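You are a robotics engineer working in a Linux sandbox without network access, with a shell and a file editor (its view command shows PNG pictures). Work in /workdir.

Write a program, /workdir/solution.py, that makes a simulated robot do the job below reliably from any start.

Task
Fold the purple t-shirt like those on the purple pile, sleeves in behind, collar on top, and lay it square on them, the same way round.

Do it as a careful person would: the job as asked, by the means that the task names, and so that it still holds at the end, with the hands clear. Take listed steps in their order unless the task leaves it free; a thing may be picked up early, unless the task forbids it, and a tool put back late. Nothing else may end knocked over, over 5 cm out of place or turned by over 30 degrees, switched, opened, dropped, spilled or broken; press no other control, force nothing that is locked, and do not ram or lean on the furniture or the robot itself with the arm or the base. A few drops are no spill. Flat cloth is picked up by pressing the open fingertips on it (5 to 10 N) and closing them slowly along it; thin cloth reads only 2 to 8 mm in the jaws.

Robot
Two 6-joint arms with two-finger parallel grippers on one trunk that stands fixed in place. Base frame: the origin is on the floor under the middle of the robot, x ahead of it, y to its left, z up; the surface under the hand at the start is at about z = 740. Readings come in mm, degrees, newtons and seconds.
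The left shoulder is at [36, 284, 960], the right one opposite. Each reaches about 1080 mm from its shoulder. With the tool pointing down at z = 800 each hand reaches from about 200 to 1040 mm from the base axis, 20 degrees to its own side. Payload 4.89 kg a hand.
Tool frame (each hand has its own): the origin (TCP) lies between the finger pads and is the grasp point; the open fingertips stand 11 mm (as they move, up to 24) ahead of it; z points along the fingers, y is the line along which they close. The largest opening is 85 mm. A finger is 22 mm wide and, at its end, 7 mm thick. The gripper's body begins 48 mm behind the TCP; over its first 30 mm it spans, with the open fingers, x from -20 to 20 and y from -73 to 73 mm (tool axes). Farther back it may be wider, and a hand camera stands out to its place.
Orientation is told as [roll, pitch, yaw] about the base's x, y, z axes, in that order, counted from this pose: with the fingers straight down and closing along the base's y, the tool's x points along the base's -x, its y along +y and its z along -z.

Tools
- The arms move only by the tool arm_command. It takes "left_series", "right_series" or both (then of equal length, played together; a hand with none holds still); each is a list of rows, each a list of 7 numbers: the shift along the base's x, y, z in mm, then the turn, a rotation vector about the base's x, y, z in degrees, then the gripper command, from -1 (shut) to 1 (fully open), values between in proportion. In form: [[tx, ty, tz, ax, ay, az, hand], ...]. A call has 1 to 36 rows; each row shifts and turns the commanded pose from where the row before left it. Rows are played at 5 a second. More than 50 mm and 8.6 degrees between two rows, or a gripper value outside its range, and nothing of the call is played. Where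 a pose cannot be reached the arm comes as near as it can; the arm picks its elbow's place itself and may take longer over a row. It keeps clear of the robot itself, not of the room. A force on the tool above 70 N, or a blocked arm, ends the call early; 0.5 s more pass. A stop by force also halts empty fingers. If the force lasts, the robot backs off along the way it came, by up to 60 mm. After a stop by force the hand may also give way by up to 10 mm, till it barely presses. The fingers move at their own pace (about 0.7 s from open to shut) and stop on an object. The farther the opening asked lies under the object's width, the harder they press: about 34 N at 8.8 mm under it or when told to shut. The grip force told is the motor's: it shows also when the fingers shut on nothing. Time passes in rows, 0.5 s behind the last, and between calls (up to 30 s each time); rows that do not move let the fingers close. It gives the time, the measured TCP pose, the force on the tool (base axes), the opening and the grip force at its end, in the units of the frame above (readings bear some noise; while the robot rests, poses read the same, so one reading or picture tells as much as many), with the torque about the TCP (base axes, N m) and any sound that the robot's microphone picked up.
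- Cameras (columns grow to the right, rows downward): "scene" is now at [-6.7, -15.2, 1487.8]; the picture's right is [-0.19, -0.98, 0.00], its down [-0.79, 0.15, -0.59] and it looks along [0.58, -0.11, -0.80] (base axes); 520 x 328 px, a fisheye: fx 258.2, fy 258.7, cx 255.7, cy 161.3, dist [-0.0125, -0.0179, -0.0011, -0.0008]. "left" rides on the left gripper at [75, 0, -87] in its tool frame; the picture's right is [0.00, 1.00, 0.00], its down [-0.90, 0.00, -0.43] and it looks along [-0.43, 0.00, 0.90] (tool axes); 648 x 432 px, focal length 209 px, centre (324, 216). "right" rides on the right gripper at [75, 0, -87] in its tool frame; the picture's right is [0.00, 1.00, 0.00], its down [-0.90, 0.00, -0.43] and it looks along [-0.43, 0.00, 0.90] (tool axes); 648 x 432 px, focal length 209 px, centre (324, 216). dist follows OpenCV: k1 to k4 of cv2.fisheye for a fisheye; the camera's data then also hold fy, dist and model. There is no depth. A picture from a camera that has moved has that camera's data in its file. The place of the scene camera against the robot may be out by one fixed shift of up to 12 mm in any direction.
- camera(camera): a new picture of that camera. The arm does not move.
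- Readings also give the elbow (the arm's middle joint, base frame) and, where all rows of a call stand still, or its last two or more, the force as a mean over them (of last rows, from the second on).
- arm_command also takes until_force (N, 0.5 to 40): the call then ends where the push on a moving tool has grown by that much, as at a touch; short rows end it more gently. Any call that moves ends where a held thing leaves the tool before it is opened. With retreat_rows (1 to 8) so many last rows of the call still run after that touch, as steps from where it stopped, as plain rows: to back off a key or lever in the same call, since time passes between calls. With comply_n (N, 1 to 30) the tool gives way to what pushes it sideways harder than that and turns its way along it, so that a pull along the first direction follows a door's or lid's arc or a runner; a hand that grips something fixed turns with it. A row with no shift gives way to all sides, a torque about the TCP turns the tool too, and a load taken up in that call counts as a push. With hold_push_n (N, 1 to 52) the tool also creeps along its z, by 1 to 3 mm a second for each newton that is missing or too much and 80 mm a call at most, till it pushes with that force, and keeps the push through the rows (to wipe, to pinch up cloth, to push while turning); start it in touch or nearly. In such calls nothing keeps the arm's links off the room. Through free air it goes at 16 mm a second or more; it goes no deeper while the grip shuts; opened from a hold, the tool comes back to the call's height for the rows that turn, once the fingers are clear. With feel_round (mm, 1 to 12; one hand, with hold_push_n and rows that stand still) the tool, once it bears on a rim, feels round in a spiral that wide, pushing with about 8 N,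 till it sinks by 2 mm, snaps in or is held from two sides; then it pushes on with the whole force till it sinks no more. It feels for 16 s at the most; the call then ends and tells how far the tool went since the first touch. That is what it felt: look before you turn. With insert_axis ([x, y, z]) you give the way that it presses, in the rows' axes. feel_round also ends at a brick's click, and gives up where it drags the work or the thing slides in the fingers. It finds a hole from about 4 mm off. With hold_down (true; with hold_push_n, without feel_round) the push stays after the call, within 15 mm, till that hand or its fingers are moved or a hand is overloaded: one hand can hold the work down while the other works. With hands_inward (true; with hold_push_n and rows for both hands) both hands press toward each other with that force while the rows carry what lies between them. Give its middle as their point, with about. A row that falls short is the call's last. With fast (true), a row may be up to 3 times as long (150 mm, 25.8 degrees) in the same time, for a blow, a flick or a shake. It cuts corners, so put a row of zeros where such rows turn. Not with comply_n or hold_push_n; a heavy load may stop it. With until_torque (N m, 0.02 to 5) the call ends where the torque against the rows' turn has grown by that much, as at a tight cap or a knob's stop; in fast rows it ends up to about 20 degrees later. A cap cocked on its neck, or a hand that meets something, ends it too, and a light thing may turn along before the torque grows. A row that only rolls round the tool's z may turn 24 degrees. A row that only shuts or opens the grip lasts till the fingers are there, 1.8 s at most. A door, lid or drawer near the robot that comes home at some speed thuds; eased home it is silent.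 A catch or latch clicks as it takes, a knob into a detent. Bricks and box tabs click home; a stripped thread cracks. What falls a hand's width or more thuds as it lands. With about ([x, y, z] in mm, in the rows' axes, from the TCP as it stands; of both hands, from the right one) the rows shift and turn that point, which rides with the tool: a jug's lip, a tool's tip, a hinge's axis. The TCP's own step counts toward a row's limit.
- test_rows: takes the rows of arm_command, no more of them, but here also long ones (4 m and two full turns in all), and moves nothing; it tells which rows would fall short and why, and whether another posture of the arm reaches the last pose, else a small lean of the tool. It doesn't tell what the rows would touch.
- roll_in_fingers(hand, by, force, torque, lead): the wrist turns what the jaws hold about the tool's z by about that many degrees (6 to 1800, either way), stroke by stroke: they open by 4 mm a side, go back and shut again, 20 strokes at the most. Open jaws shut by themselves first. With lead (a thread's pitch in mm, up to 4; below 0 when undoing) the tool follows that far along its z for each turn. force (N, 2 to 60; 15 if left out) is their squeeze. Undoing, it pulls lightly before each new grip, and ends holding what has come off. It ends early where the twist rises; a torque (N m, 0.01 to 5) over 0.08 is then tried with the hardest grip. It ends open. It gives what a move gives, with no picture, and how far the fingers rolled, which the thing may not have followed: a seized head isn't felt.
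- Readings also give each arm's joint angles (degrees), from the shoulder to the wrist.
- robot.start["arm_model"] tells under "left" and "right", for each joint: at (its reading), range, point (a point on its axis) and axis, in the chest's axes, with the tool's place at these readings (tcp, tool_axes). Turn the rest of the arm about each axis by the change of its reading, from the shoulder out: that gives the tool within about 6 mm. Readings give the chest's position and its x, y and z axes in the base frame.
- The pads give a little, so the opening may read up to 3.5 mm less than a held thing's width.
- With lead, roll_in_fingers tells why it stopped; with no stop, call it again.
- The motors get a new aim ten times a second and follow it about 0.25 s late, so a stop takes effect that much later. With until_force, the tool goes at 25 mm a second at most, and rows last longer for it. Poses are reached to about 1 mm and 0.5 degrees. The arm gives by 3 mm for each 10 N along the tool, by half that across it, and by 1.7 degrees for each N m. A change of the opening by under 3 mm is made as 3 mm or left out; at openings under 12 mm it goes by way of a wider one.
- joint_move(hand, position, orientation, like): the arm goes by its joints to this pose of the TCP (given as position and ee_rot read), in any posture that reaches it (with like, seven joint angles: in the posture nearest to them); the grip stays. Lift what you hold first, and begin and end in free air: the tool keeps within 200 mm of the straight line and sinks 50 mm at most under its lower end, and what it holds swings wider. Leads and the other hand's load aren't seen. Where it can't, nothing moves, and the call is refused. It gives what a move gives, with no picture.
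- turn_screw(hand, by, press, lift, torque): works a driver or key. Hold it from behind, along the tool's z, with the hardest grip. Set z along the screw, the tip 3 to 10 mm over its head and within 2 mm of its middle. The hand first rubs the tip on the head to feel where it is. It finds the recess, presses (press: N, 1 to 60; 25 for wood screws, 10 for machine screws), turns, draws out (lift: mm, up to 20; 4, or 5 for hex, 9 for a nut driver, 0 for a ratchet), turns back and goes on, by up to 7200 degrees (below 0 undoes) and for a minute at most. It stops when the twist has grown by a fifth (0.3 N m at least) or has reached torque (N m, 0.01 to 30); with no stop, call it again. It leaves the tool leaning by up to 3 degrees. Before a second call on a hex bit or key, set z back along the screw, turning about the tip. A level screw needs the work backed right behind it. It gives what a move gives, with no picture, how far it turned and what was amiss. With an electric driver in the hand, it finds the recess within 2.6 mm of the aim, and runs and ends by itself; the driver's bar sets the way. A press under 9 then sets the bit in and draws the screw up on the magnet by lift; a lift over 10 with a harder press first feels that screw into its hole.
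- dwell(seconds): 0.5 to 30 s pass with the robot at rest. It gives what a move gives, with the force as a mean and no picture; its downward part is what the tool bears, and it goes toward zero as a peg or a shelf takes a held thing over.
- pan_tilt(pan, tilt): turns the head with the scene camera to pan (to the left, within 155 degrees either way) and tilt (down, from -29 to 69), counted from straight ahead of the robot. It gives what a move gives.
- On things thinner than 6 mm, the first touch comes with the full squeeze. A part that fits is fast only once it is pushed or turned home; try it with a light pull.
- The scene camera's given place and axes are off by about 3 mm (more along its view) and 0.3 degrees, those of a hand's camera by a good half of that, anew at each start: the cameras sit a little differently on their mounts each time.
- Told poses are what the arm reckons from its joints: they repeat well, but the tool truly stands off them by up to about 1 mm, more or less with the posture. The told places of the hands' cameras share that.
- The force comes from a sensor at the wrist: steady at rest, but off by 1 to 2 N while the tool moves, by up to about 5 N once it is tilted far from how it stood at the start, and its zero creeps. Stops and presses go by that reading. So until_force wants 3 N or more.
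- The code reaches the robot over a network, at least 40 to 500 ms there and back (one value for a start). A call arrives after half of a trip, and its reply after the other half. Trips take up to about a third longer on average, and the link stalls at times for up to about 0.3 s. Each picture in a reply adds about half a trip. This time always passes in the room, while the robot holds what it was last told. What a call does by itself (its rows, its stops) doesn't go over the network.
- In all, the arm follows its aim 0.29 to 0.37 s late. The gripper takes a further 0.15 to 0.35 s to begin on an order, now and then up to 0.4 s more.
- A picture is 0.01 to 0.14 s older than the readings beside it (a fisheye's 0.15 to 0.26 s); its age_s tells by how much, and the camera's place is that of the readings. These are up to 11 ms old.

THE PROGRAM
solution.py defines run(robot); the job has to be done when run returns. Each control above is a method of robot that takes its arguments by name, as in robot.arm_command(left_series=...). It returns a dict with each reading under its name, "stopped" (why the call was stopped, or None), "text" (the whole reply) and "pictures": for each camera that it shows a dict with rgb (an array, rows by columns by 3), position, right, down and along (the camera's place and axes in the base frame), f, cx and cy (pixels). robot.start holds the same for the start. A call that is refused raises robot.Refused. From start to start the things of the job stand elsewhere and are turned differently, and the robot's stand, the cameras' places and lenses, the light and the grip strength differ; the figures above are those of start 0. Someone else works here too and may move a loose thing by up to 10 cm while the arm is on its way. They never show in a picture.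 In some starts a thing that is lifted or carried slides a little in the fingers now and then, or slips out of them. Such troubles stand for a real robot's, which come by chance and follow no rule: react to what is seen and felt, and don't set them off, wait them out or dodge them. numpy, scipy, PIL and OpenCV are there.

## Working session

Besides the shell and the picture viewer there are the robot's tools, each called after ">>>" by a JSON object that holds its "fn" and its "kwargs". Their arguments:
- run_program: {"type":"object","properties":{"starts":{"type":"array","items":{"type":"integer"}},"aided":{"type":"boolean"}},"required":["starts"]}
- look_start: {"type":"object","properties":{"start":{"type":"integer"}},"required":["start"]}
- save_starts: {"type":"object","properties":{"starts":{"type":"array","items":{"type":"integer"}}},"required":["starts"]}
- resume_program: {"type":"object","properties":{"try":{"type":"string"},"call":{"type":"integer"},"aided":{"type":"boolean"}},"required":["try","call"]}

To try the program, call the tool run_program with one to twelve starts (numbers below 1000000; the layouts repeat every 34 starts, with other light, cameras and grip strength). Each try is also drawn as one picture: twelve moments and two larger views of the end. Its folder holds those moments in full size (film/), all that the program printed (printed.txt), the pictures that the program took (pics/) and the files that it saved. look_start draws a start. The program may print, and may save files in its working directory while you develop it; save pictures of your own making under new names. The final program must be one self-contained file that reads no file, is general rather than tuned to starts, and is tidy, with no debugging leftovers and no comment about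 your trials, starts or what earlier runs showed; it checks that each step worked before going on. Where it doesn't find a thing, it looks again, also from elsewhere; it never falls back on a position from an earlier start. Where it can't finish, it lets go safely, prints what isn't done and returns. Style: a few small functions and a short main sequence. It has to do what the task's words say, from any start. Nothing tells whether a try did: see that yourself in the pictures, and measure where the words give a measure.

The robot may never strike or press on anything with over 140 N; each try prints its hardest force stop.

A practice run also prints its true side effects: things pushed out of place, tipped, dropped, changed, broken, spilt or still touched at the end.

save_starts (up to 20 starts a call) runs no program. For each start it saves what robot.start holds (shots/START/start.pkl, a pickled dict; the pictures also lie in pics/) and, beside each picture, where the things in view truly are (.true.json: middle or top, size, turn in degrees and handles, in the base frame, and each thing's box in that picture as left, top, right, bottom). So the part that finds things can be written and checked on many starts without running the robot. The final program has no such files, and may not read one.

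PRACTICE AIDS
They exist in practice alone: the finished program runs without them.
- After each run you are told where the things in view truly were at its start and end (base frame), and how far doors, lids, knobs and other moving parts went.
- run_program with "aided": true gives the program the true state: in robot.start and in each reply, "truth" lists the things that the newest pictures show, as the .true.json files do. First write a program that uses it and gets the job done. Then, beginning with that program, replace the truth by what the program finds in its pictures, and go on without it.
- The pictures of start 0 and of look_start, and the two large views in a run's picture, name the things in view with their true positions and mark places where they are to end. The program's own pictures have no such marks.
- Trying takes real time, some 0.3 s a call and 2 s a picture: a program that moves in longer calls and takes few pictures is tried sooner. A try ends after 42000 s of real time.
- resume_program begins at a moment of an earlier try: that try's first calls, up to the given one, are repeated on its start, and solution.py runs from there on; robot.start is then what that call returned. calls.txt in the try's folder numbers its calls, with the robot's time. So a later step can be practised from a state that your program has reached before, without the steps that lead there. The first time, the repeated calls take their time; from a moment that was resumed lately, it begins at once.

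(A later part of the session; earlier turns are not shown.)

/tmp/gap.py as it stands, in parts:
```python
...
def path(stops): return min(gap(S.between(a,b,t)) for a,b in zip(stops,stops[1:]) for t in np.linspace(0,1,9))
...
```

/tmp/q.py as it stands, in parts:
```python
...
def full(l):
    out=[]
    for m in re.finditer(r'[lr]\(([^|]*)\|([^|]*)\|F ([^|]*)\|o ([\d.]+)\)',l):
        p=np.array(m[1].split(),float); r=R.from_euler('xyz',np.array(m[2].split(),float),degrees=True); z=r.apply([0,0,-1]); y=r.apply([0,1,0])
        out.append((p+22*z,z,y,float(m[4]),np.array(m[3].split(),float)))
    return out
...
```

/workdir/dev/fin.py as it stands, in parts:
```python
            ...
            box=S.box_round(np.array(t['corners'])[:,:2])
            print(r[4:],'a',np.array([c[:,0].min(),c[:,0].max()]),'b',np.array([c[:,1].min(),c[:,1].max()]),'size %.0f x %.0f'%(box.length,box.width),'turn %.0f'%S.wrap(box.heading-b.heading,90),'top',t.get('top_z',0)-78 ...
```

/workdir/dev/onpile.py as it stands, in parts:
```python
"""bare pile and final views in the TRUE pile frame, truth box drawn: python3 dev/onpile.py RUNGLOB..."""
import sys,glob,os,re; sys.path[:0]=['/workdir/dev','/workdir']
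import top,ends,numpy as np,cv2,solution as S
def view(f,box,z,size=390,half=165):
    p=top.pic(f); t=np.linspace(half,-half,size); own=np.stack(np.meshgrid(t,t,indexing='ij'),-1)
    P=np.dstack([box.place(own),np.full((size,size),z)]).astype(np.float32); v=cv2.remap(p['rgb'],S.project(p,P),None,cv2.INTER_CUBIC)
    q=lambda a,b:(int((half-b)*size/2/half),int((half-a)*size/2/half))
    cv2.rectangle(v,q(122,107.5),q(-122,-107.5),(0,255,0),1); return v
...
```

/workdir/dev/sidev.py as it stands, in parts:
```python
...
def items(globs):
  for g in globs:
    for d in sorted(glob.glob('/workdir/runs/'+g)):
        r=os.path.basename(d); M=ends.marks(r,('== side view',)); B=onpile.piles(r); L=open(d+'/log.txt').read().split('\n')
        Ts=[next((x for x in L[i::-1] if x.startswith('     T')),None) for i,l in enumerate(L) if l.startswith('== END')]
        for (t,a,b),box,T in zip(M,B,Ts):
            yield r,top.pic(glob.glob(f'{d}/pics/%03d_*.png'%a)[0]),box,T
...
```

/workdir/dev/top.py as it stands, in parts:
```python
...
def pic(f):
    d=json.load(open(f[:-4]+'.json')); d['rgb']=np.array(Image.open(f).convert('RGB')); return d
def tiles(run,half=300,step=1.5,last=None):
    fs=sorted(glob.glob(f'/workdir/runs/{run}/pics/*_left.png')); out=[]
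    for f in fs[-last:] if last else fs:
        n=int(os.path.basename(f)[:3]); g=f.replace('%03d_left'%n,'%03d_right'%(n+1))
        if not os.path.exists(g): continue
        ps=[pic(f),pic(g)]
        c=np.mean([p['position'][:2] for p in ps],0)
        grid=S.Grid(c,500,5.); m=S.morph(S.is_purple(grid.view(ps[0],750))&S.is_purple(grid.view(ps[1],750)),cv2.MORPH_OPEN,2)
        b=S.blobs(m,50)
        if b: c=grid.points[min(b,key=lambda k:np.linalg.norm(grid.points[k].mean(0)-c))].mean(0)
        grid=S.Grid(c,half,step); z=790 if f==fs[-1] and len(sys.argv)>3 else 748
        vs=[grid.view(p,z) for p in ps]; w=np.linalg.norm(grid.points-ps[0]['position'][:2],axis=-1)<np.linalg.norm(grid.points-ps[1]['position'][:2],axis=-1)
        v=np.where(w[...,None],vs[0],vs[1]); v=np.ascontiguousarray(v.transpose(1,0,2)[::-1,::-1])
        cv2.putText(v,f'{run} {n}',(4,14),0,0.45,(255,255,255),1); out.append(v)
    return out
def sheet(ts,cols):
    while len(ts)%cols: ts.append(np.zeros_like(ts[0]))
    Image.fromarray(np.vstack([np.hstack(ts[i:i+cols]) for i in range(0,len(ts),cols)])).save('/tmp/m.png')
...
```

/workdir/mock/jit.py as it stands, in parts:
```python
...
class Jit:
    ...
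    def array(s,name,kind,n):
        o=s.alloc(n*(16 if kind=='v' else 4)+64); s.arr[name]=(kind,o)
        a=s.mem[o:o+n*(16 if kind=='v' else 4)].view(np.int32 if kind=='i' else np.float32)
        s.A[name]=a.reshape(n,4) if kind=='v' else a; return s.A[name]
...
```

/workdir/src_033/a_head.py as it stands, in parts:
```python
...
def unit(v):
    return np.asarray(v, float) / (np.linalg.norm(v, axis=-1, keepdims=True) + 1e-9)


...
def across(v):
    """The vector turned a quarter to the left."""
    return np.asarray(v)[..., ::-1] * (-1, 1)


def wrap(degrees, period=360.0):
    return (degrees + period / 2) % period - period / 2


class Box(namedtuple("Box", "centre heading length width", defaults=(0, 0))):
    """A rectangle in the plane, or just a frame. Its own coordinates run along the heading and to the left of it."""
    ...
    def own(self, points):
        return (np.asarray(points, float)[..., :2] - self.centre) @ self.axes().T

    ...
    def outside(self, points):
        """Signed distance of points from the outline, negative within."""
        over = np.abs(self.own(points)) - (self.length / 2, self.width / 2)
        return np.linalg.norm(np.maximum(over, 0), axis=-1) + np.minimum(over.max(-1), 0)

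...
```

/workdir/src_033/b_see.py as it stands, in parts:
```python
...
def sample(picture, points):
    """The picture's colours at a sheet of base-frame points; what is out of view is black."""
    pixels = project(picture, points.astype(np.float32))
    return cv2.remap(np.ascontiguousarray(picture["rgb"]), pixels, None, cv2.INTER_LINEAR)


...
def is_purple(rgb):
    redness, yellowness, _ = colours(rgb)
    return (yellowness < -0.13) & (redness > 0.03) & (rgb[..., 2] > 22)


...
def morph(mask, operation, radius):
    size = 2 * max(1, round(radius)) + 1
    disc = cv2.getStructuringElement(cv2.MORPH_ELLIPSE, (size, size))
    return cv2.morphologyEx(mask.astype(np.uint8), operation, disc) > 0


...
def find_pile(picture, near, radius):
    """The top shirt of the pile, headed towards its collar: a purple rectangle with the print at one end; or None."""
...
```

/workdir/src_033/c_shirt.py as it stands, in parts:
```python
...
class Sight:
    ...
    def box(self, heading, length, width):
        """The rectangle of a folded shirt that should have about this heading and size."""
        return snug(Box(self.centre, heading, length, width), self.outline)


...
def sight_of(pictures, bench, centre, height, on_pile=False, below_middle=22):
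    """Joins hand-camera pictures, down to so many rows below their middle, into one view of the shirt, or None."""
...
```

View /workdir/runs/033_start423/film.png

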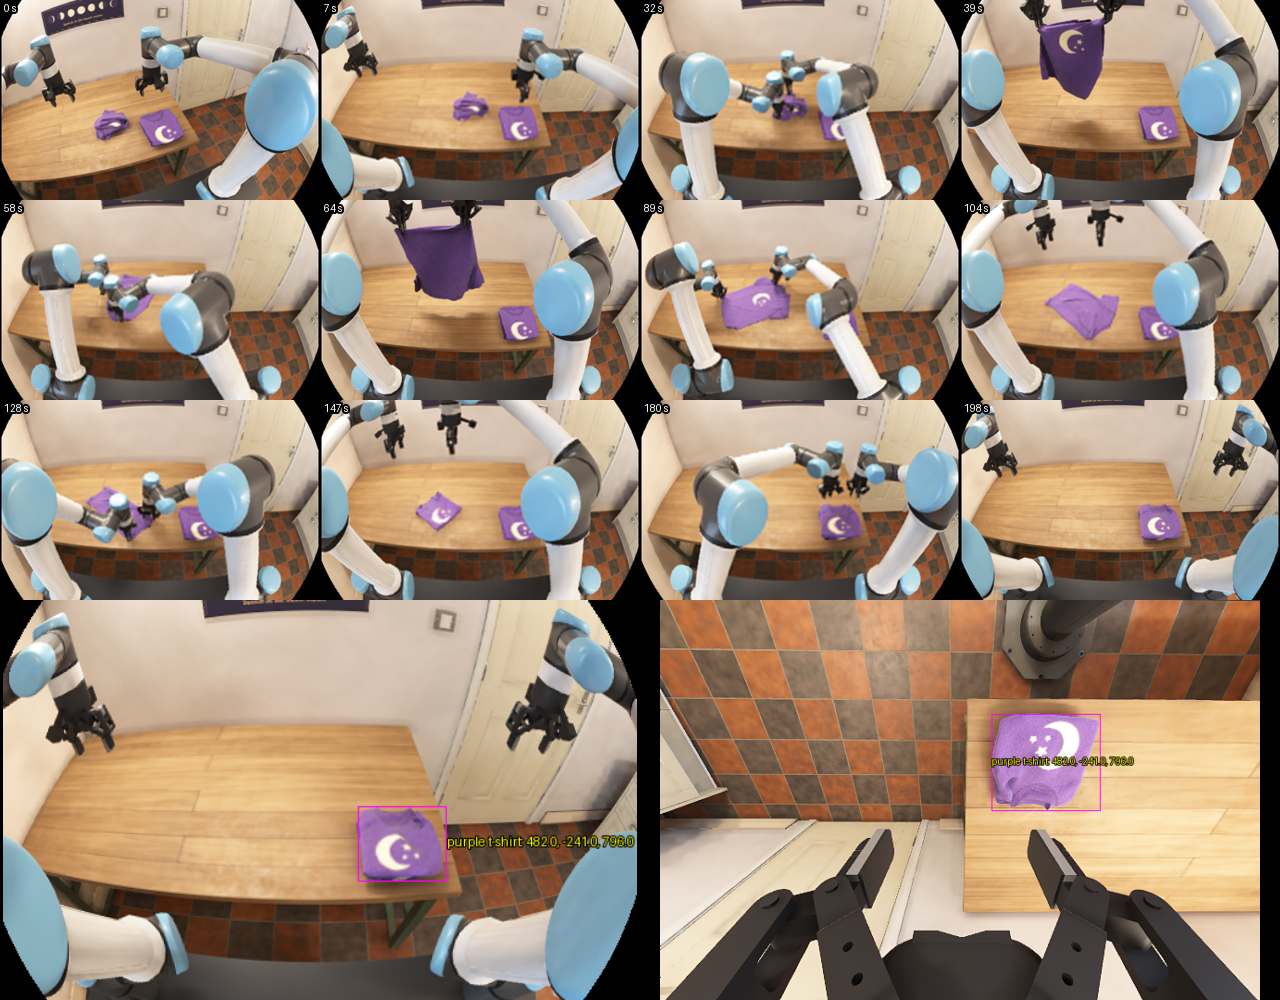

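```bash
cd /workdir; rm -f /tmp/m.png; cat > /tmp/fin33.py <<'E'
import sys,glob,os,re,pickle; sys.path[:0]=['/workdir/dev','/workdir']
import top,numpy as np,cv2,solution as S
from onpile import view
np.set_printoptions(suppress=True,precision=0)
T={412:(482,-256,-71,480,-259,591,-231),413:(550,-241,-91,535,-249,650,-268),414:(610,-174,-138,605,-153,687,-227),415:(681,-274,-93,667,-282,781,-288),416:(490,-215,-81,485,-212,601,-179),417:(548,-152,-75,540,-145,661,-128),418:(448,-210,-74,444,-210,547,-193),419:(498,-263,-79,493,-255,609,-245),420:(721,-194,-86,711,-204,829,-199),421:(461,-62,-134,457,-56,541,-143),422:(784,-458,-95,775,-442,875,-453),423:(505,-250,-86,482,-241,608,-253)}
ts=[];ss=[]
for n,t in T.items():
    if n==422: continue
    d=f'runs/033_start{n}/pics'; num=lambda f:int(os.path.basename(f).split('_')[0])
    Ls=sorted(glob.glob(d+'/*_left.png'),key=num); a=Ls[-2]; side=Ls[-1]; b=min((f for f in glob.glob(d+'/*_right.png') if num(f)>num(a)),key=num)
    before=max((f for f in glob.glob(d+'/*_right.png') if num(f)<num(a)),key=num); pp=top.pic(before)
    pile=S.find_pile(pp,np.array(pp['position'][:2]),250)
    pa,pb=top.pic(a),top.pic(b)
    s=S.sight_of([pa,pb],type('B',(),dict(pile=pile,table=S.Box(pile.centre,0,900,900))),pile.centre,53,on_pile=True); box=s.box(pile.heading,*S.PACKET_SIZE)
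    p=top.pic(side); way=S.unit(np.array(p['along'][:2])); h,o=np.mgrid[0:100,-150:150:2]
    prof=np.minimum.accumulate(S.morph(S.is_purple(S.sample(p,np.dstack([pile.centre+o[...,None]*S.across(way),781+h]))),cv2.MORPH_CLOSE,8)).sum(0)
    B=S.Box(np.array(t[:2]),t[2]+90)
    print(n,'size %.0f x %.0f'%box[2:],'off',pile.own(box.centre),'turn %.0f'%S.wrap(box.heading-pile.heading),'sticks out %.0f'%box.outside(s.outline).max(),'beyond pile %.0f'%S.Box(pile.centre,pile.heading,*S.PILE_SIZE).outside(s.outline).max(),'height %.0f'%np.percentile(prof,95),'true nape',B.own(t[5:]),'true mid',B.own(t[3:5]))
    for f in (a,b):
        v=view(f,pile,792,330); cv2.putText(v,str(n),(4,16),0,0.6,(0,0,0),2); ts.append(v)
top.sheet(ts,6)
E
python3 /tmp/fin33.py
```

```text
412 size 229 x 221 off [0. 2.] turn 2 sticks out 9 beyond pile 9 height 36 true nape [111. -12.] true mid [-3. -2.]
413 size 232 x 237 off [-10.  -1.] turn 1 sticks out 4 beyond pile 16 height 41 true nape [100. -25.] true mid [-15.  -8.]
414 size 233 x 220 off [-3.  5.] turn 1 sticks out 5 beyond pile 13 height 41 true nape [91. 22.] true mid [-19.  10.]
415 size 230 x 227 off [-8. -0.] turn 1 sticks out 6 beyond pile 12 height 39 true nape [101.  -9.] true mid [-14.  -9.]
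416 size 227 x 230 off [-1.  3.] turn 2 sticks out 8 beyond pile 15 height 39 true nape [115.  18.] true mid [-4.  4.]
417 size 232 x 226 off [-2.  8.] turn -2 sticks out 9 beyond pile 17 height 31 true nape [115.  -6.] true mid [-6.  9.]
418 size 223 x 216 off [-3.  2.] turn 1 sticks out 7 beyond pile 8 height 36 true nape [100. -11.] true mid [-4.  1.]
419 size 228 x 223 off [-0.  7.] turn -2 sticks out 10 beyond pile 14 height 36 true nape [112.  -4.] true mid [-3.  9.]
420 size 228 x 231 off [-8. -1.] turn -0 sticks out 7 beyond pile 14 height 38 true nape [107. -13.] true mid [-11.  -9.]
421 size 239 x 228 off [-4.  0.] turn -1 sticks out 4 beyond pile 9 height 38 true nape [114.  -3.] true mid [-7.  2.]
423 size 231 x 221 off [-8.  3.] turn -1 sticks out 8 beyond pile 10 height 41 true nape [103. -10.] true mid [-22.  11.]
```

View /tmp/m.png

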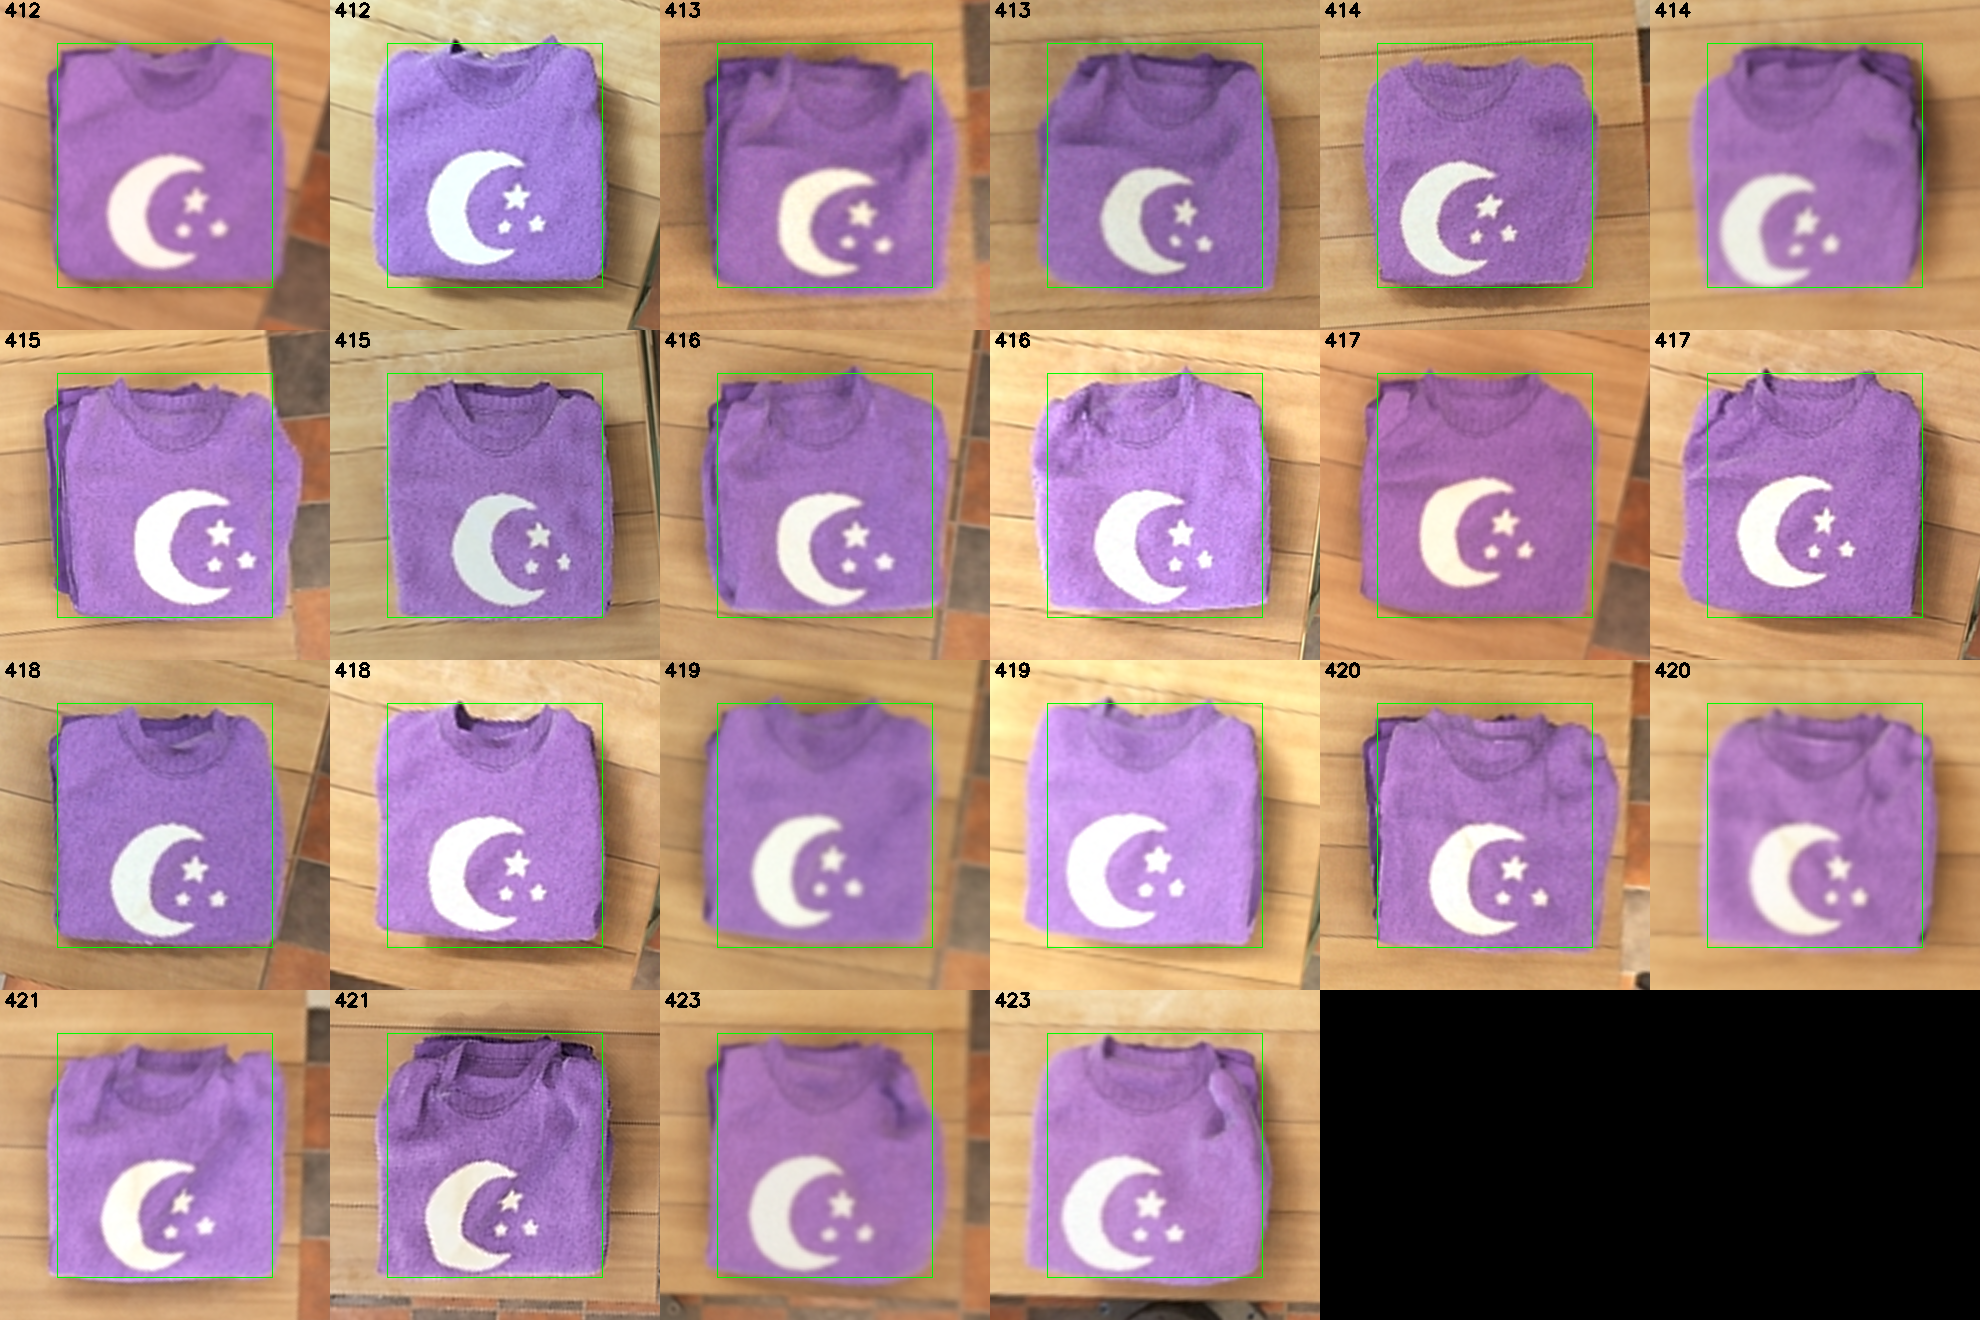

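```bash
cd /workdir; cat > /tmp/c33.py <<'E'
import sys; sys.path[:0]=['/workdir']
import numpy as np, solution as S
np.set_printoptions(suppress=True,precision=0,linewidth=200)
D={412:((482,-256,-71),[[567,-190,796],[594,-285,791],[484,-238,786],[520,-287,793],[591,-231,785],[480,-259,793]]),
413:((550,-241,-91),[[642,-185,794],[612,-297,791],[515,-242,788],[554,-269,786],[650,-268,783],[535,-249,794]]),
414:((610,-174,-138),[[712,-200,783],[585,-281,783],[582,-177,795],[599,-199,799],[687,-227,784],[605,-153,795]]),
415:((681,-274,-93),[[783,-214,796],[737,-337,791],[722,-252,793],[675,-312,797],[781,-288,783],[667,-282,794]]),
416:((490,-215,-81),[[541,-134,796],[575,-254,785],[514,-194,796],[495,-225,791],[601,-179,782],[485,-212,793]]),
417:((548,-152,-75),[[630,-89,790],[636,-210,793],[555,-147,786],[562,-166,791],[661,-128,783],[540,-145,793]]),
418:((448,-210,-74),[[535,-144,783],[549,-238,793],[432,-195,794],[487,-232,803],[547,-193,783],[444,-210,794]]),
419:((498,-263,-79),[[595,-211,783],[594,-327,787],[511,-236,786],[531,-269,796],[609,-245,787],[493,-255,793]]),
420:((721,-194,-86),[[816,-160,790],[798,-249,788],[746,-187,796],[726,-227,787],[829,-199,783],[711,-204,794]]),
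421:((461,-62,-134),[[567,-86,789],[481,-159,791],[490,-72,786],[461,-93,793],[541,-143,783],[457,-56,793]]),
422:((784,-458,-95),[[890,-405,790],[832,-566,783],[801,-432,787],[795,-471,790],[875,-453,783],[775,-442,793]]),
423:((505,-250,-86),[[588,-207,783],[426,-156,777],[493,-319,782],[499,-275,782],[608,-253,783],[482,-241,796]])}
for n,(p,c) in D.items():
    B=S.Box(np.array(p[:2],float),p[2]+90); print(n,*[B.own(np.array(q[:2],float)) for q in c])
E
python3 /tmp/c33.py; ls runs/033_start422/pics/*.png | xargs -n1 basename | sort -n | tr '\n' ' '; tail -30 runs/033_start422/calls.txt | cut -c1-150
```

```text
412 [102.  35.] [ 96. -64.] [ 8. 16.] [ 26. -42.] [111. -12.] [-3. -2.]
413 [91. 58.] [ 63. -55.] [-35.  -2.] [  4. -28.] [100. -25.] [-15.  -8.]
414 [88. 58.] [ 63. -90.] [-17. -23.] [ 11. -25.] [91. 22.] [-19.  10.]
415 [99. 65.] [ 59. -60.] [40. 24.] [ -4. -38.] [101.  -9.] [-14.  -9.]
416 [63. 72.] [ 78. -52.] [27. 17.] [  3. -11.] [115.  18.] [-4.  4.]
417 [96. 40.] [ 70. -79.] [8. 3.] [ 10. -17.] [115.  -6.] [-6.  9.]
418 [102.  39.] [ 89. -55.] [-11.  19.] [ 31. -32.] [100. -11.] [-4.  1.]
419 [105.  33.] [ 82. -81.] [18. 24.] [ 31. -12.] [112.  -4.] [-3.  9.]
420 [97. 27.] [ 73. -60.] [25.  5.] [  3. -33.] [107. -13.] [-11.  -9.]
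421 [93. 56.] [ 82. -56.] [28. 13.] [ 22. -22.] [114.  -3.] [-7.  2.]
422 [101.  62.] [  57. -103.] [15. 27.] [ 12. -12.] [90. 13.] [-10.  15.]
423 [86. 37.] [-72.  99.] [-17. -68.] [ -8. -25.] [103. -10.] [-22.  11.]
000_left.png 000_right.png 000_scene.png 002_scene.png 006_right.png 007_scene.png 009_left.png 010_right.png 018_scene.png 025_left.png 026_right.png 032_scene.png 039_left.png 040_right.png 047_scene.png 053_left.png 054_right.png 061_scene.png 067_left.png 068_right.png 075_scene.png 081_left.png 082_right.png 091_left.png 092_right.png 100_left.png 101_right.png 106_left.png 107_right.png 113_left.png 114_right.png 118_right.png 125_right.png 128_right.png 145_left.png 146_right.png 148_left.png 153_right.png 159_right.png 166_right.png 172_right.png 179_right.png 120 310.7 s camera
121 312.5 s arm_command
122 316.0 s arm_command
123 317.9 s arm_command
124 318.0 s camera
125 320.1 s arm_command
126 324.0 s arm_command
127 327.3 s arm_command
128 328.8 s arm_command
129 331.2 s arm_command
130 331.2 s camera
131 334.4 s arm_command
132 338.4 s arm_command
133 340.0 s arm_command
134 341.5 s arm_command
135 343.0 s arm_command
136 343.1 s camera
137 345.4 s arm_command
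138 349.2 s arm_command
139 350.8 s arm_command
140 353.1 s arm_command
141 354.6 s arm_command
142 354.7 s camera
143 357.0 s arm_command
144 360.9 s arm_command
145 362.4 s arm_command
146 363.9 s arm_command
147 365.4 s arm_command
148 365.5 s camera
149 375.8 s arm_command
```

View /workdir/runs/033_start422/film.png

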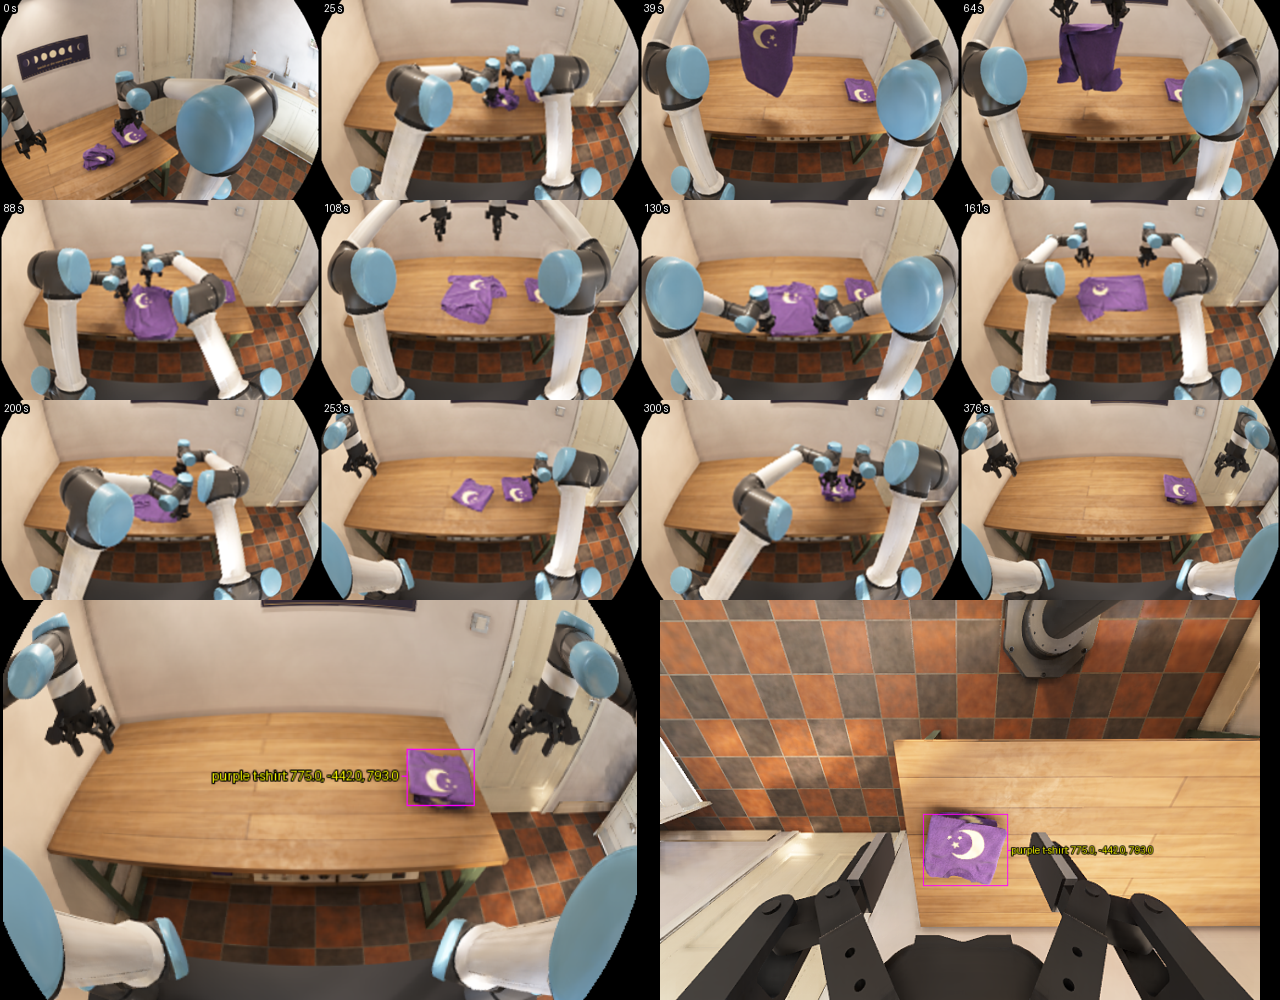

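```bash
cd /workdir; rm -f /tmp/m.png; cat > /tmp/z422.py <<'E'
import sys,glob,os; sys.path[:0]=['/workdir/dev','/workdir']
import top,numpy as np,cv2,solution as S
d='runs/033_start422/pics/'
ts=[]
for f in ['006_right','118_right','125_right','128_right','145_left','146_right','153_right','159_right','166_right','172_right','179_right']:
    p=top.pic(d+f+'.png')
    # centre on the purple nearest to the camera's foot
    g=np.mgrid[300:1000:4,-700:200:4].transpose(1,2,0).astype(float)
    m=S.is_purple(S.sample(p,np.dstack([g,np.full(g.shape[:2],790.)]))).astype(np.uint8)
    n,lab,st,ce=cv2.connectedComponentsWithStats(m)
    cs=[(np.linalg.norm(np.array([300+4*c[1],-700+4*c[0]])-np.array(p['position'][:2])),np.array([300+4*c[1],-700+4*c[0]])) for c,s in zip(ce[1:],st[1:]) if s[4]>1000]
    c=min(cs,key=lambda t:t[0])[1]
    a,b=np.mgrid[200:-200:-1,200:-200:-1]
    v=np.ascontiguousarray(S.sample(p,np.dstack([c[0]+a,c[1]+b,np.full(a.shape,790.)])).astype(np.uint8))
    cv2.putText(v,'%s %d %d'%(f,*c),(4,16),0,0.6,(0,0,0),2); ts.append(v); print(f,np.round(p['position']),c.round())
top.sheet(ts,4)
E
python3 /tmp/z422.py
```

```text
006_right [ 749. -486. 1099.] [ 788. -463.]
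118_right [ 780. -504. 1100.] [ 790. -464.]
125_right [ 797. -330. 1099.] [ 800. -287.]
128_right [ 792. -326. 1099.] [ 801. -286.]
145_left [ 715.  -23. 1260.] [ 800. -290.]
146_right [ 791. -486. 1278.] [ 798. -278.]
153_right [ 792. -326. 1099.] [ 798. -278.]
159_right [ 782. -503. 1098.] [ 777. -443.]
166_right [ 771. -504. 1099.] [ 776. -444.]
172_right [ 771. -504. 1099.] [ 777. -443.]
179_right [ 771. -503. 1100.] [ 777. -444.]
```

View /tmp/m.png

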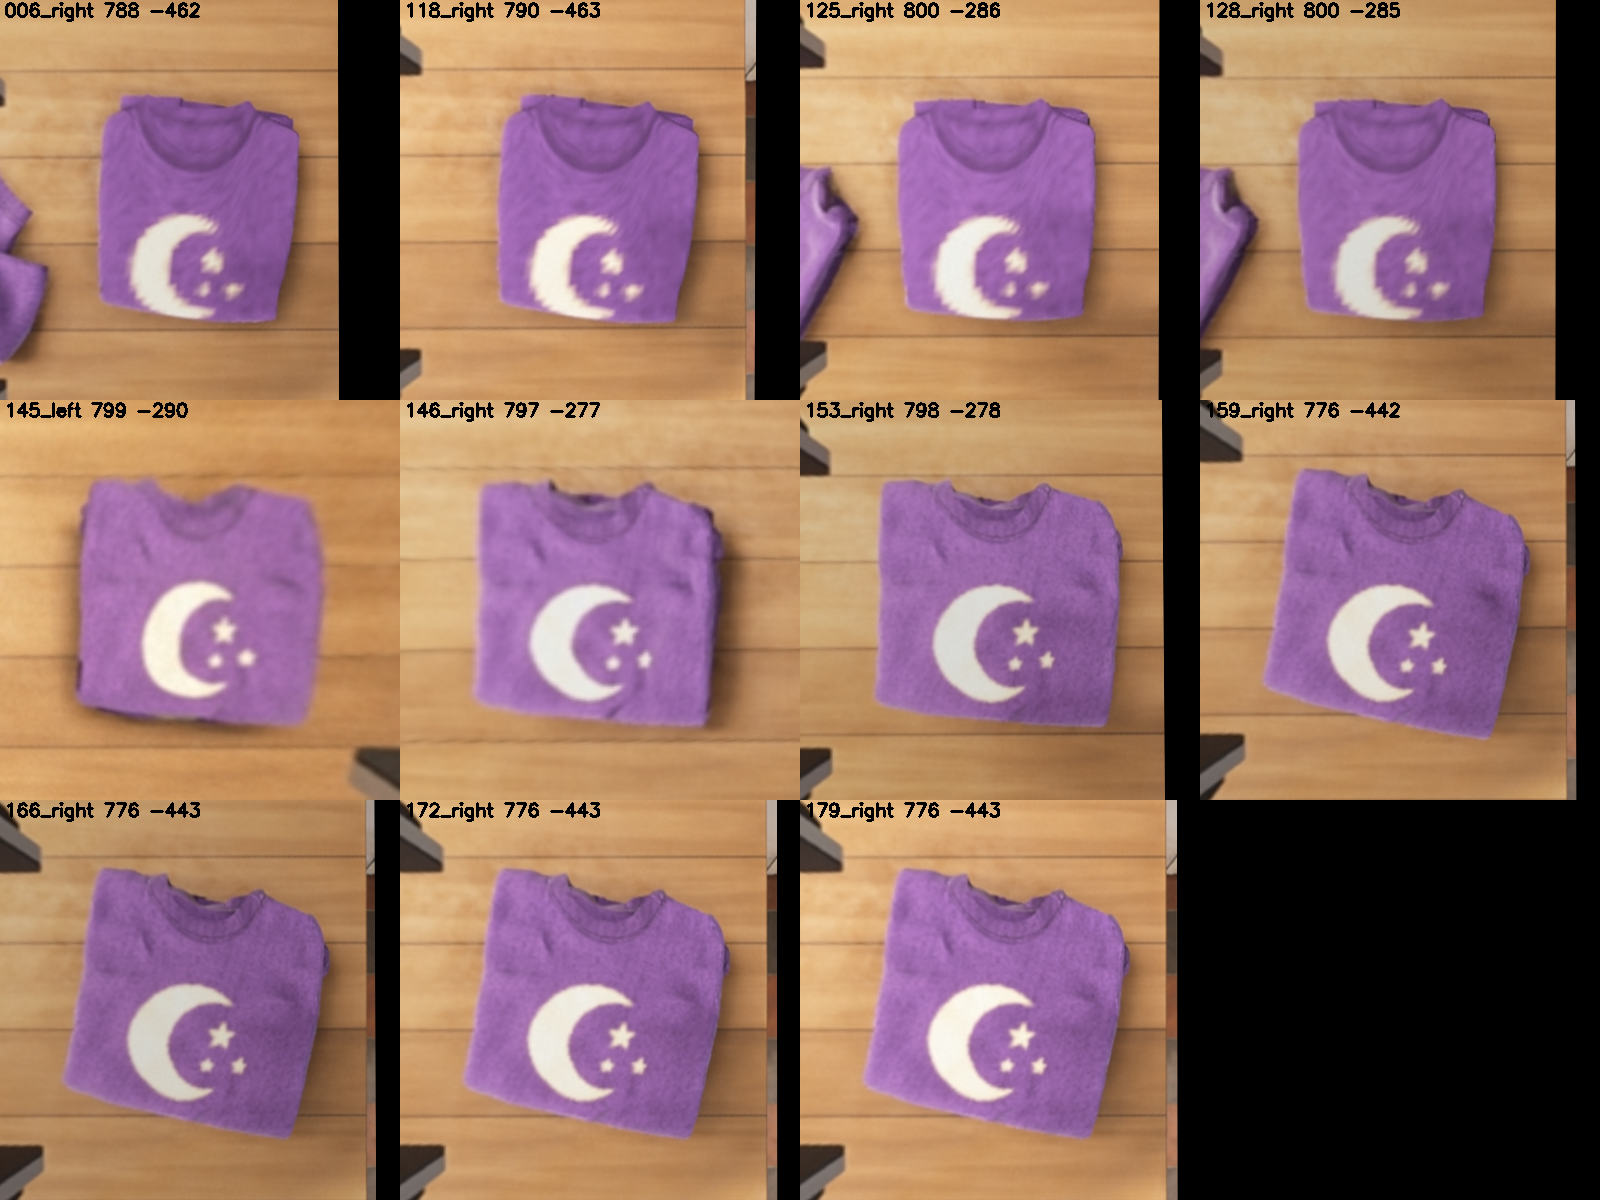

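```bash
cd /workdir; wc -l src/*; cat src/j_main.py; cat src/i_*.py
```

```text
  100 src/a_head.py
  148 src/b_see.py
  171 src/c_shirt.py
  186 src/d_arms.py
  195 src/e_plan.py
  168 src/f_steps.py
  139 src/g_spread.py
  179 src/h_fold.py
  148 src/i_pile.py
   85 src/j_main.py
 1519 total


# ---------------------------------------------------------------- the job

def report(arms, setback):
    print(f"Trying again at {arms.reply['clock']:.0f} s: {setback}")


def persist(step, arms, *arguments):
    """Does a step, looking anew and pinching deeper if a pinch catches nothing."""
    for deeper in (0, 7):
        try:
            return step(arms, *arguments, deeper)
        except Missed:
            say("missed")
            release(arms)
    return step(arms, *arguments, 14)


def fetch(arms, bench):
    """Where the loose shirt lies; one that was badly laid on the pile is taken off it first."""
    centre = locate(arms, bench)
    if centre is not None:
        return centre
    if not bench.laden:
        raise GiveUp("the loose shirt was not found")
    return take_apart(arms, bench, bench.pile, PILE_HEIGHT)


def make_room(arms, bench, sight):
    """Slides the pile to its parking place, if it has one."""
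    bench.laden = bench.laden and bench.pile.outside(sight.points).min() < 45
    if bench.park:
        push_pile(arms, bench, bench.park)


def finish_and_stack(arms, bench, place, side):
    """Makes the other two folds and lays the shirt on the pile; tells whether it lies neatly there."""
    strip = persist(fold_second_side, arms, bench, place, side)
    packet = persist(fold_in_half, arms, bench, strip, side)
    persist(lay_on_pile, arms, bench, packet)
    faults = " and ".join(faults_on_pile(arms, bench))
    if faults and arms.leeway() > 1:
        raise GiveUp("the shirt lies on the pile, but " + faults)
    if faults:
        report(arms, "the shirt lies on the pile, but " + faults)
    return not faults


def do_job(arms, bench):
    """Spreads the shirt out until it can be folded, and begins again until it lies neatly on the pile."""
    centre, mishaps = None, 0
    while arms.reply["clock"] < PATIENCE:
        try:
            sight = look(arms, bench, fetch(arms, bench) if centre is None else centre)
            frame, centre = sight.fit(), None
            make_room(arms, bench, sight)
            say("LOOK", "area", sight.area, "support", round(sight.support(frame)), frame)
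            line = mishaps < 2 and fold_line(bench, sight, frame, arms.leeway(), 10 * mishaps)
            if not line:
                centre, mishaps = spread_once(arms, bench, sight, frame, mishaps), 0
                continue
            place, mishaps = fold_first_side(arms, bench, *line), 0
            if finish_and_stack(arms, bench, place, line[0]):
                return
        except Trouble as trouble:
            say("TROUBLE", trouble)
            report(arms, trouble)
            centre, mishaps = None, mishaps + 1
            let_go(arms, bench)
    raise GiveUp("the shirt could not be folded")


def run(robot):
    arms, bench = Arms(robot), None
    try:
        bench = survey(arms)
        do_job(arms, bench)
    except GiveUp as reason:
        print("Not done:", reason)
    if bench:
        push_pile(arms, bench, bench.home)
        if distance(bench.pile.centre, bench.home.centre) > 45:
            print("Not done: the pile is not back in its place")
    stand_back(arms)


# ---------------------------------------------------------------- the pile

THICKEST = 43.0         # the most that a neatly folded shirt stands above the pile
PACKET_OPENING = 64.0
PACKET_SLANT = 25.0     # jaws that slant by so much arch the collar between them, so that it does not droop
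# How the packet is laid: how far short of their goal and how high the hands are, in lengths of it, and their lean.
LAYING = ((1, 1.25, 0), (0.98, 0.93, 0), (0.68, 0.78, 0), (0.3, 0.45, 4), (0.05, 0.2, 8), (-0.01, 0.08, 8),
          (0.02, 0, 8))


def nudge(arms, bench, way, shift):
    """Pushes the pile that way with the right hand's open fingertips, leaning under a shirt that lies on it."""
    behind = bench.pile.centre - (np.abs(bench.pile.axes() @ way) @ FOLDED_SIZE / 2 + 13) * way
    heading = arm_heading("right", behind)
    yaw, height, lean = heading + wrap(bearing(way) - heading, 180), 6 * bench.laden - 8, 25 * bench.laden * way
    start, end = (reaching("right", behind + part, height, yaw, WIDE_OPEN, lean) for part in (-40 * way, shift))
    if arms.move({"right": start.shifted(z=140)}, {"right": start.shifted(z=80)}):
        arms.move({"right": start}, until_force=8)
    if distance(arms.pose["right"].point, start.point) < 15 and arms.move({"right": end}, step=18):
        bench.pile = bench.pile._replace(centre=bench.pile.centre + shift)
    back = arms.pose["right"].shifted(*-25 * way)
    if not arms.move({"right": back}, {"right": back.shifted(z=140)}):
        arms.move({"right": back.shifted(z=140)})


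def push_pile(arms, bench, goal):
    """Slides the pile to the goal unless the loose shirt is in the way, looking at it before and after each push."""
    if distance(goal.centre, bench.pile.centre) <= 25 or (bench.lane(goal).outside(bench.loose) <= 20).any():
        return
    stand_back(arms, ["left"])
    for pushes_left in range(4, -1, -1):
        bench.pile = pile_from_above(arms, bench.pile, 250) or bench.pile
        say("pushed", bench.pile)
        error = -goal.own(bench.pile.centre)
        axis, most = np.abs(error).argmax(), np.abs(error).max()
        if most < 15 or not pushes_left:
            break
        way, aside = np.sign(error[axis]) * goal.axes()[axis], np.clip(error[1 - axis], -most / 6, most / 6)
        nudge(arms, bench, way, most * way + aside * goal.axes()[1 - axis])
    bench.plan_round(bench.pile)


def faults_of(sight, box, leeway=1.0):
    """How a folded shirt falls short of filling the box like those on the pile; nothing if it does not."""
    if not sight or not sight.chest:
        return ["its print is not on top"]
    moon = box.own(sight.chest.place(MOON))
    sizes = {"its collar is out of place": max(abs(box.length / 2 - moon[0] - 166) / 22, abs(moon[1]) / 30),
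             "it lies askew": abs(wrap(sight.chest.heading - box.heading)) / 28,
             "a part sticks out": box.outside(sight.outline).max() / 18,
             "it is not smooth": sight.creases(Box(box.place((-25, 0)), box.heading, 150, 170)) / 0.42}
    say("faults: moon", moon.round(), "turn", round(wrap(sight.chest.heading - box.heading)), "out", round(18 * sizes["a part sticks out"]), "creases", round(0.42 * sizes["it is not smooth"], 3))
    return [fault for fault, size in sizes.items() if size > leeway]


def over_packet(packet, held, part, rise, level=0.0):
    """The hands' spots and heights, that part of the way to the fold and so many lengths of the packet up."""
    own = np.array([held[hand] for hand in HANDS])
    lengths = packet.length / 2 + own[:, 0]
    return dict(zip(HANDS, packet.place(own - np.outer(lengths, (part, 0))))), level + rise * lengths


def take_packet(arms, sight, packet, opening):
    """Lifts the packet by all the layers at its two upper corners; gives the points of it that are held."""
    grips, held = {}, {}
    for hand, side in SIDE.items():
        corner = np.array([min(sight.edge(packet, 0, side * CORNER) - 4, packet.length / 2 - 18), side * (CORNER + 14)])
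        inward = -along(side * PACKET_SLANT)
        grips[hand] = scoop(packet.place(corner), inward @ packet.axes(), opening, 6)
        held[hand] = corner + bite(opening) * inward
    say("corners", {hand: held[hand] + bite(opening) * along(SIDE[hand] * PACKET_SLANT) for hand in HANDS})
    pinch(arms, grips, 16, 10)
    say("op4 reads", [arms.reply[hand + "_opening"] for hand in HANDS])
    for hand in HANDS:  # jaws that reach no other way than crosswise hold the packet shorter
        held[hand][0] -= 24 * max(0.9 - abs(along(arms.pose[hand].yaw + 90) @ packet.axes()[0]), 0)
    lifting = ((0.15, 0.6), (0.7, 1.05), (0.85, 1.5))
    carry(arms, *(arms.to(*over_packet(packet, held, part, rise)) for part, rise in lifting), step=30)
    return held


def lay_packet(arms, bench, packet, held):
    """Carries the hanging packet to the pile and lays it on it, its fold first."""
    goal = Box(bench.pile.place((-8, 0)), bench.pile.heading, *packet[2:])
    stops = [arms.to(*over_packet(goal, held, part, rise, PILE_HEIGHT + 16), wrap(goal.heading - packet.heading),
                     -lean * goal.axes()[0]) for part, rise, lean in LAYING]
    bench.laden, bench.loose = True, np.empty((0, 2))
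    carry(arms, stops[0], step=35)
    carry(arms, *stops, step=25)
    release(arms, opening=40)


def pat_down(arms, pile, lengthwise):
    """Flattens the two corners at one end of the shirt on the pile."""
    def pose(hand, height):
        spot = pile.place((lengthwise, SIDE[hand] * 78))
        splay = SIDE[hand] * 25 if distance(spot, BASE[hand]) < UPRIGHT_REACH else 0
        return reaching(hand, spot, PILE_HEIGHT + height, pile.heading + splay, 30)

    high, close, down = ({hand: pose(hand, height) for hand in HANDS} for height in (110, 45, 14))
    if arms.move(high, close):
        arms.move(down, step=10)
    arms.move(high)


def lay_on_pile(arms, bench, expected, deeper):
    """Looks the packet over, and takes it to the pile if it is fit for it."""
    sight = look(arms, bench, expected.centre, 14)
    packet = sight.box(expected.heading, *PACKET_SIZE)
    misfit = np.abs(np.subtract(packet[2:], PACKET_SIZE)).max()
    say("packet", packet, faults_of(sight, packet, arms.leeway()))
    if misfit > 22 * arms.leeway() or faults_of(sight, packet, arms.leeway()):
        raise Trouble("the shirt is not folded square")
    push_pile(arms, bench, bench.dock)
    bench.note_pile(pile_from_above(arms, bench.pile, 150))
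    say("pile", bench.pile)
    if pile_strain(bench.pile) > 2 * TOO_AWKWARD:
        raise Trouble("the pile is out of reach")
    lay_packet(arms, bench, packet, take_packet(arms, sight, packet, PACKET_OPENING + deeper / 2))
    for lengthwise in (78, -88):
        pat_down(arms, bench.pile, lengthwise)


def height_on_pile(arms, pile):
    """How high the cloth stands above the pile, as the left hand's camera sees it from the side."""
    ways = (along(bearing(pile.centre - BASE["left"]) - turn) for turn in range(0, 181, 10))
    way = next(way for way in ways if distance(pile.centre - 430 * way, BASE["left"]) > 325)
    pose = reaching("left", pile.centre - 190 * way, 115, bearing(way), WIDE_OPEN, 65 * way)
    arms.move({"left": pose.shifted(z=120)}, {"left": pose})
    picture = arms.picture("left")
    arms.move({"left": pose.shifted(z=200)})
    heights, offsets = np.mgrid[0:100, -150:150:2]
    screen = np.dstack([pile.centre + offsets[..., None] * across(way), TABLE_Z + PILE_HEIGHT + heights])
    profile = np.minimum.accumulate(morph(is_purple(sample(picture, screen)), cv2.MORPH_CLOSE, 8)).sum(0)
    say("side view", profile[::6], np.percentile(profile, 95))
    return np.percentile(profile, 95)


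def faults_on_pile(arms, bench):
    """What is amiss with the shirt on the pile, seen from above and from the side."""
    pile = bench.pile
    sight = sight_of(pictures_from_above(arms, pile.centre), bench, pile.centre, PILE_HEIGHT + 12, on_pile=True)
    faults = faults_of(sight, Box(pile.centre, pile.heading, *PILE_SIZE))
    say("END", faults)
    if height_on_pile(arms, pile) > THICKEST:
        faults.append("it is bunched up")
    return faults
```

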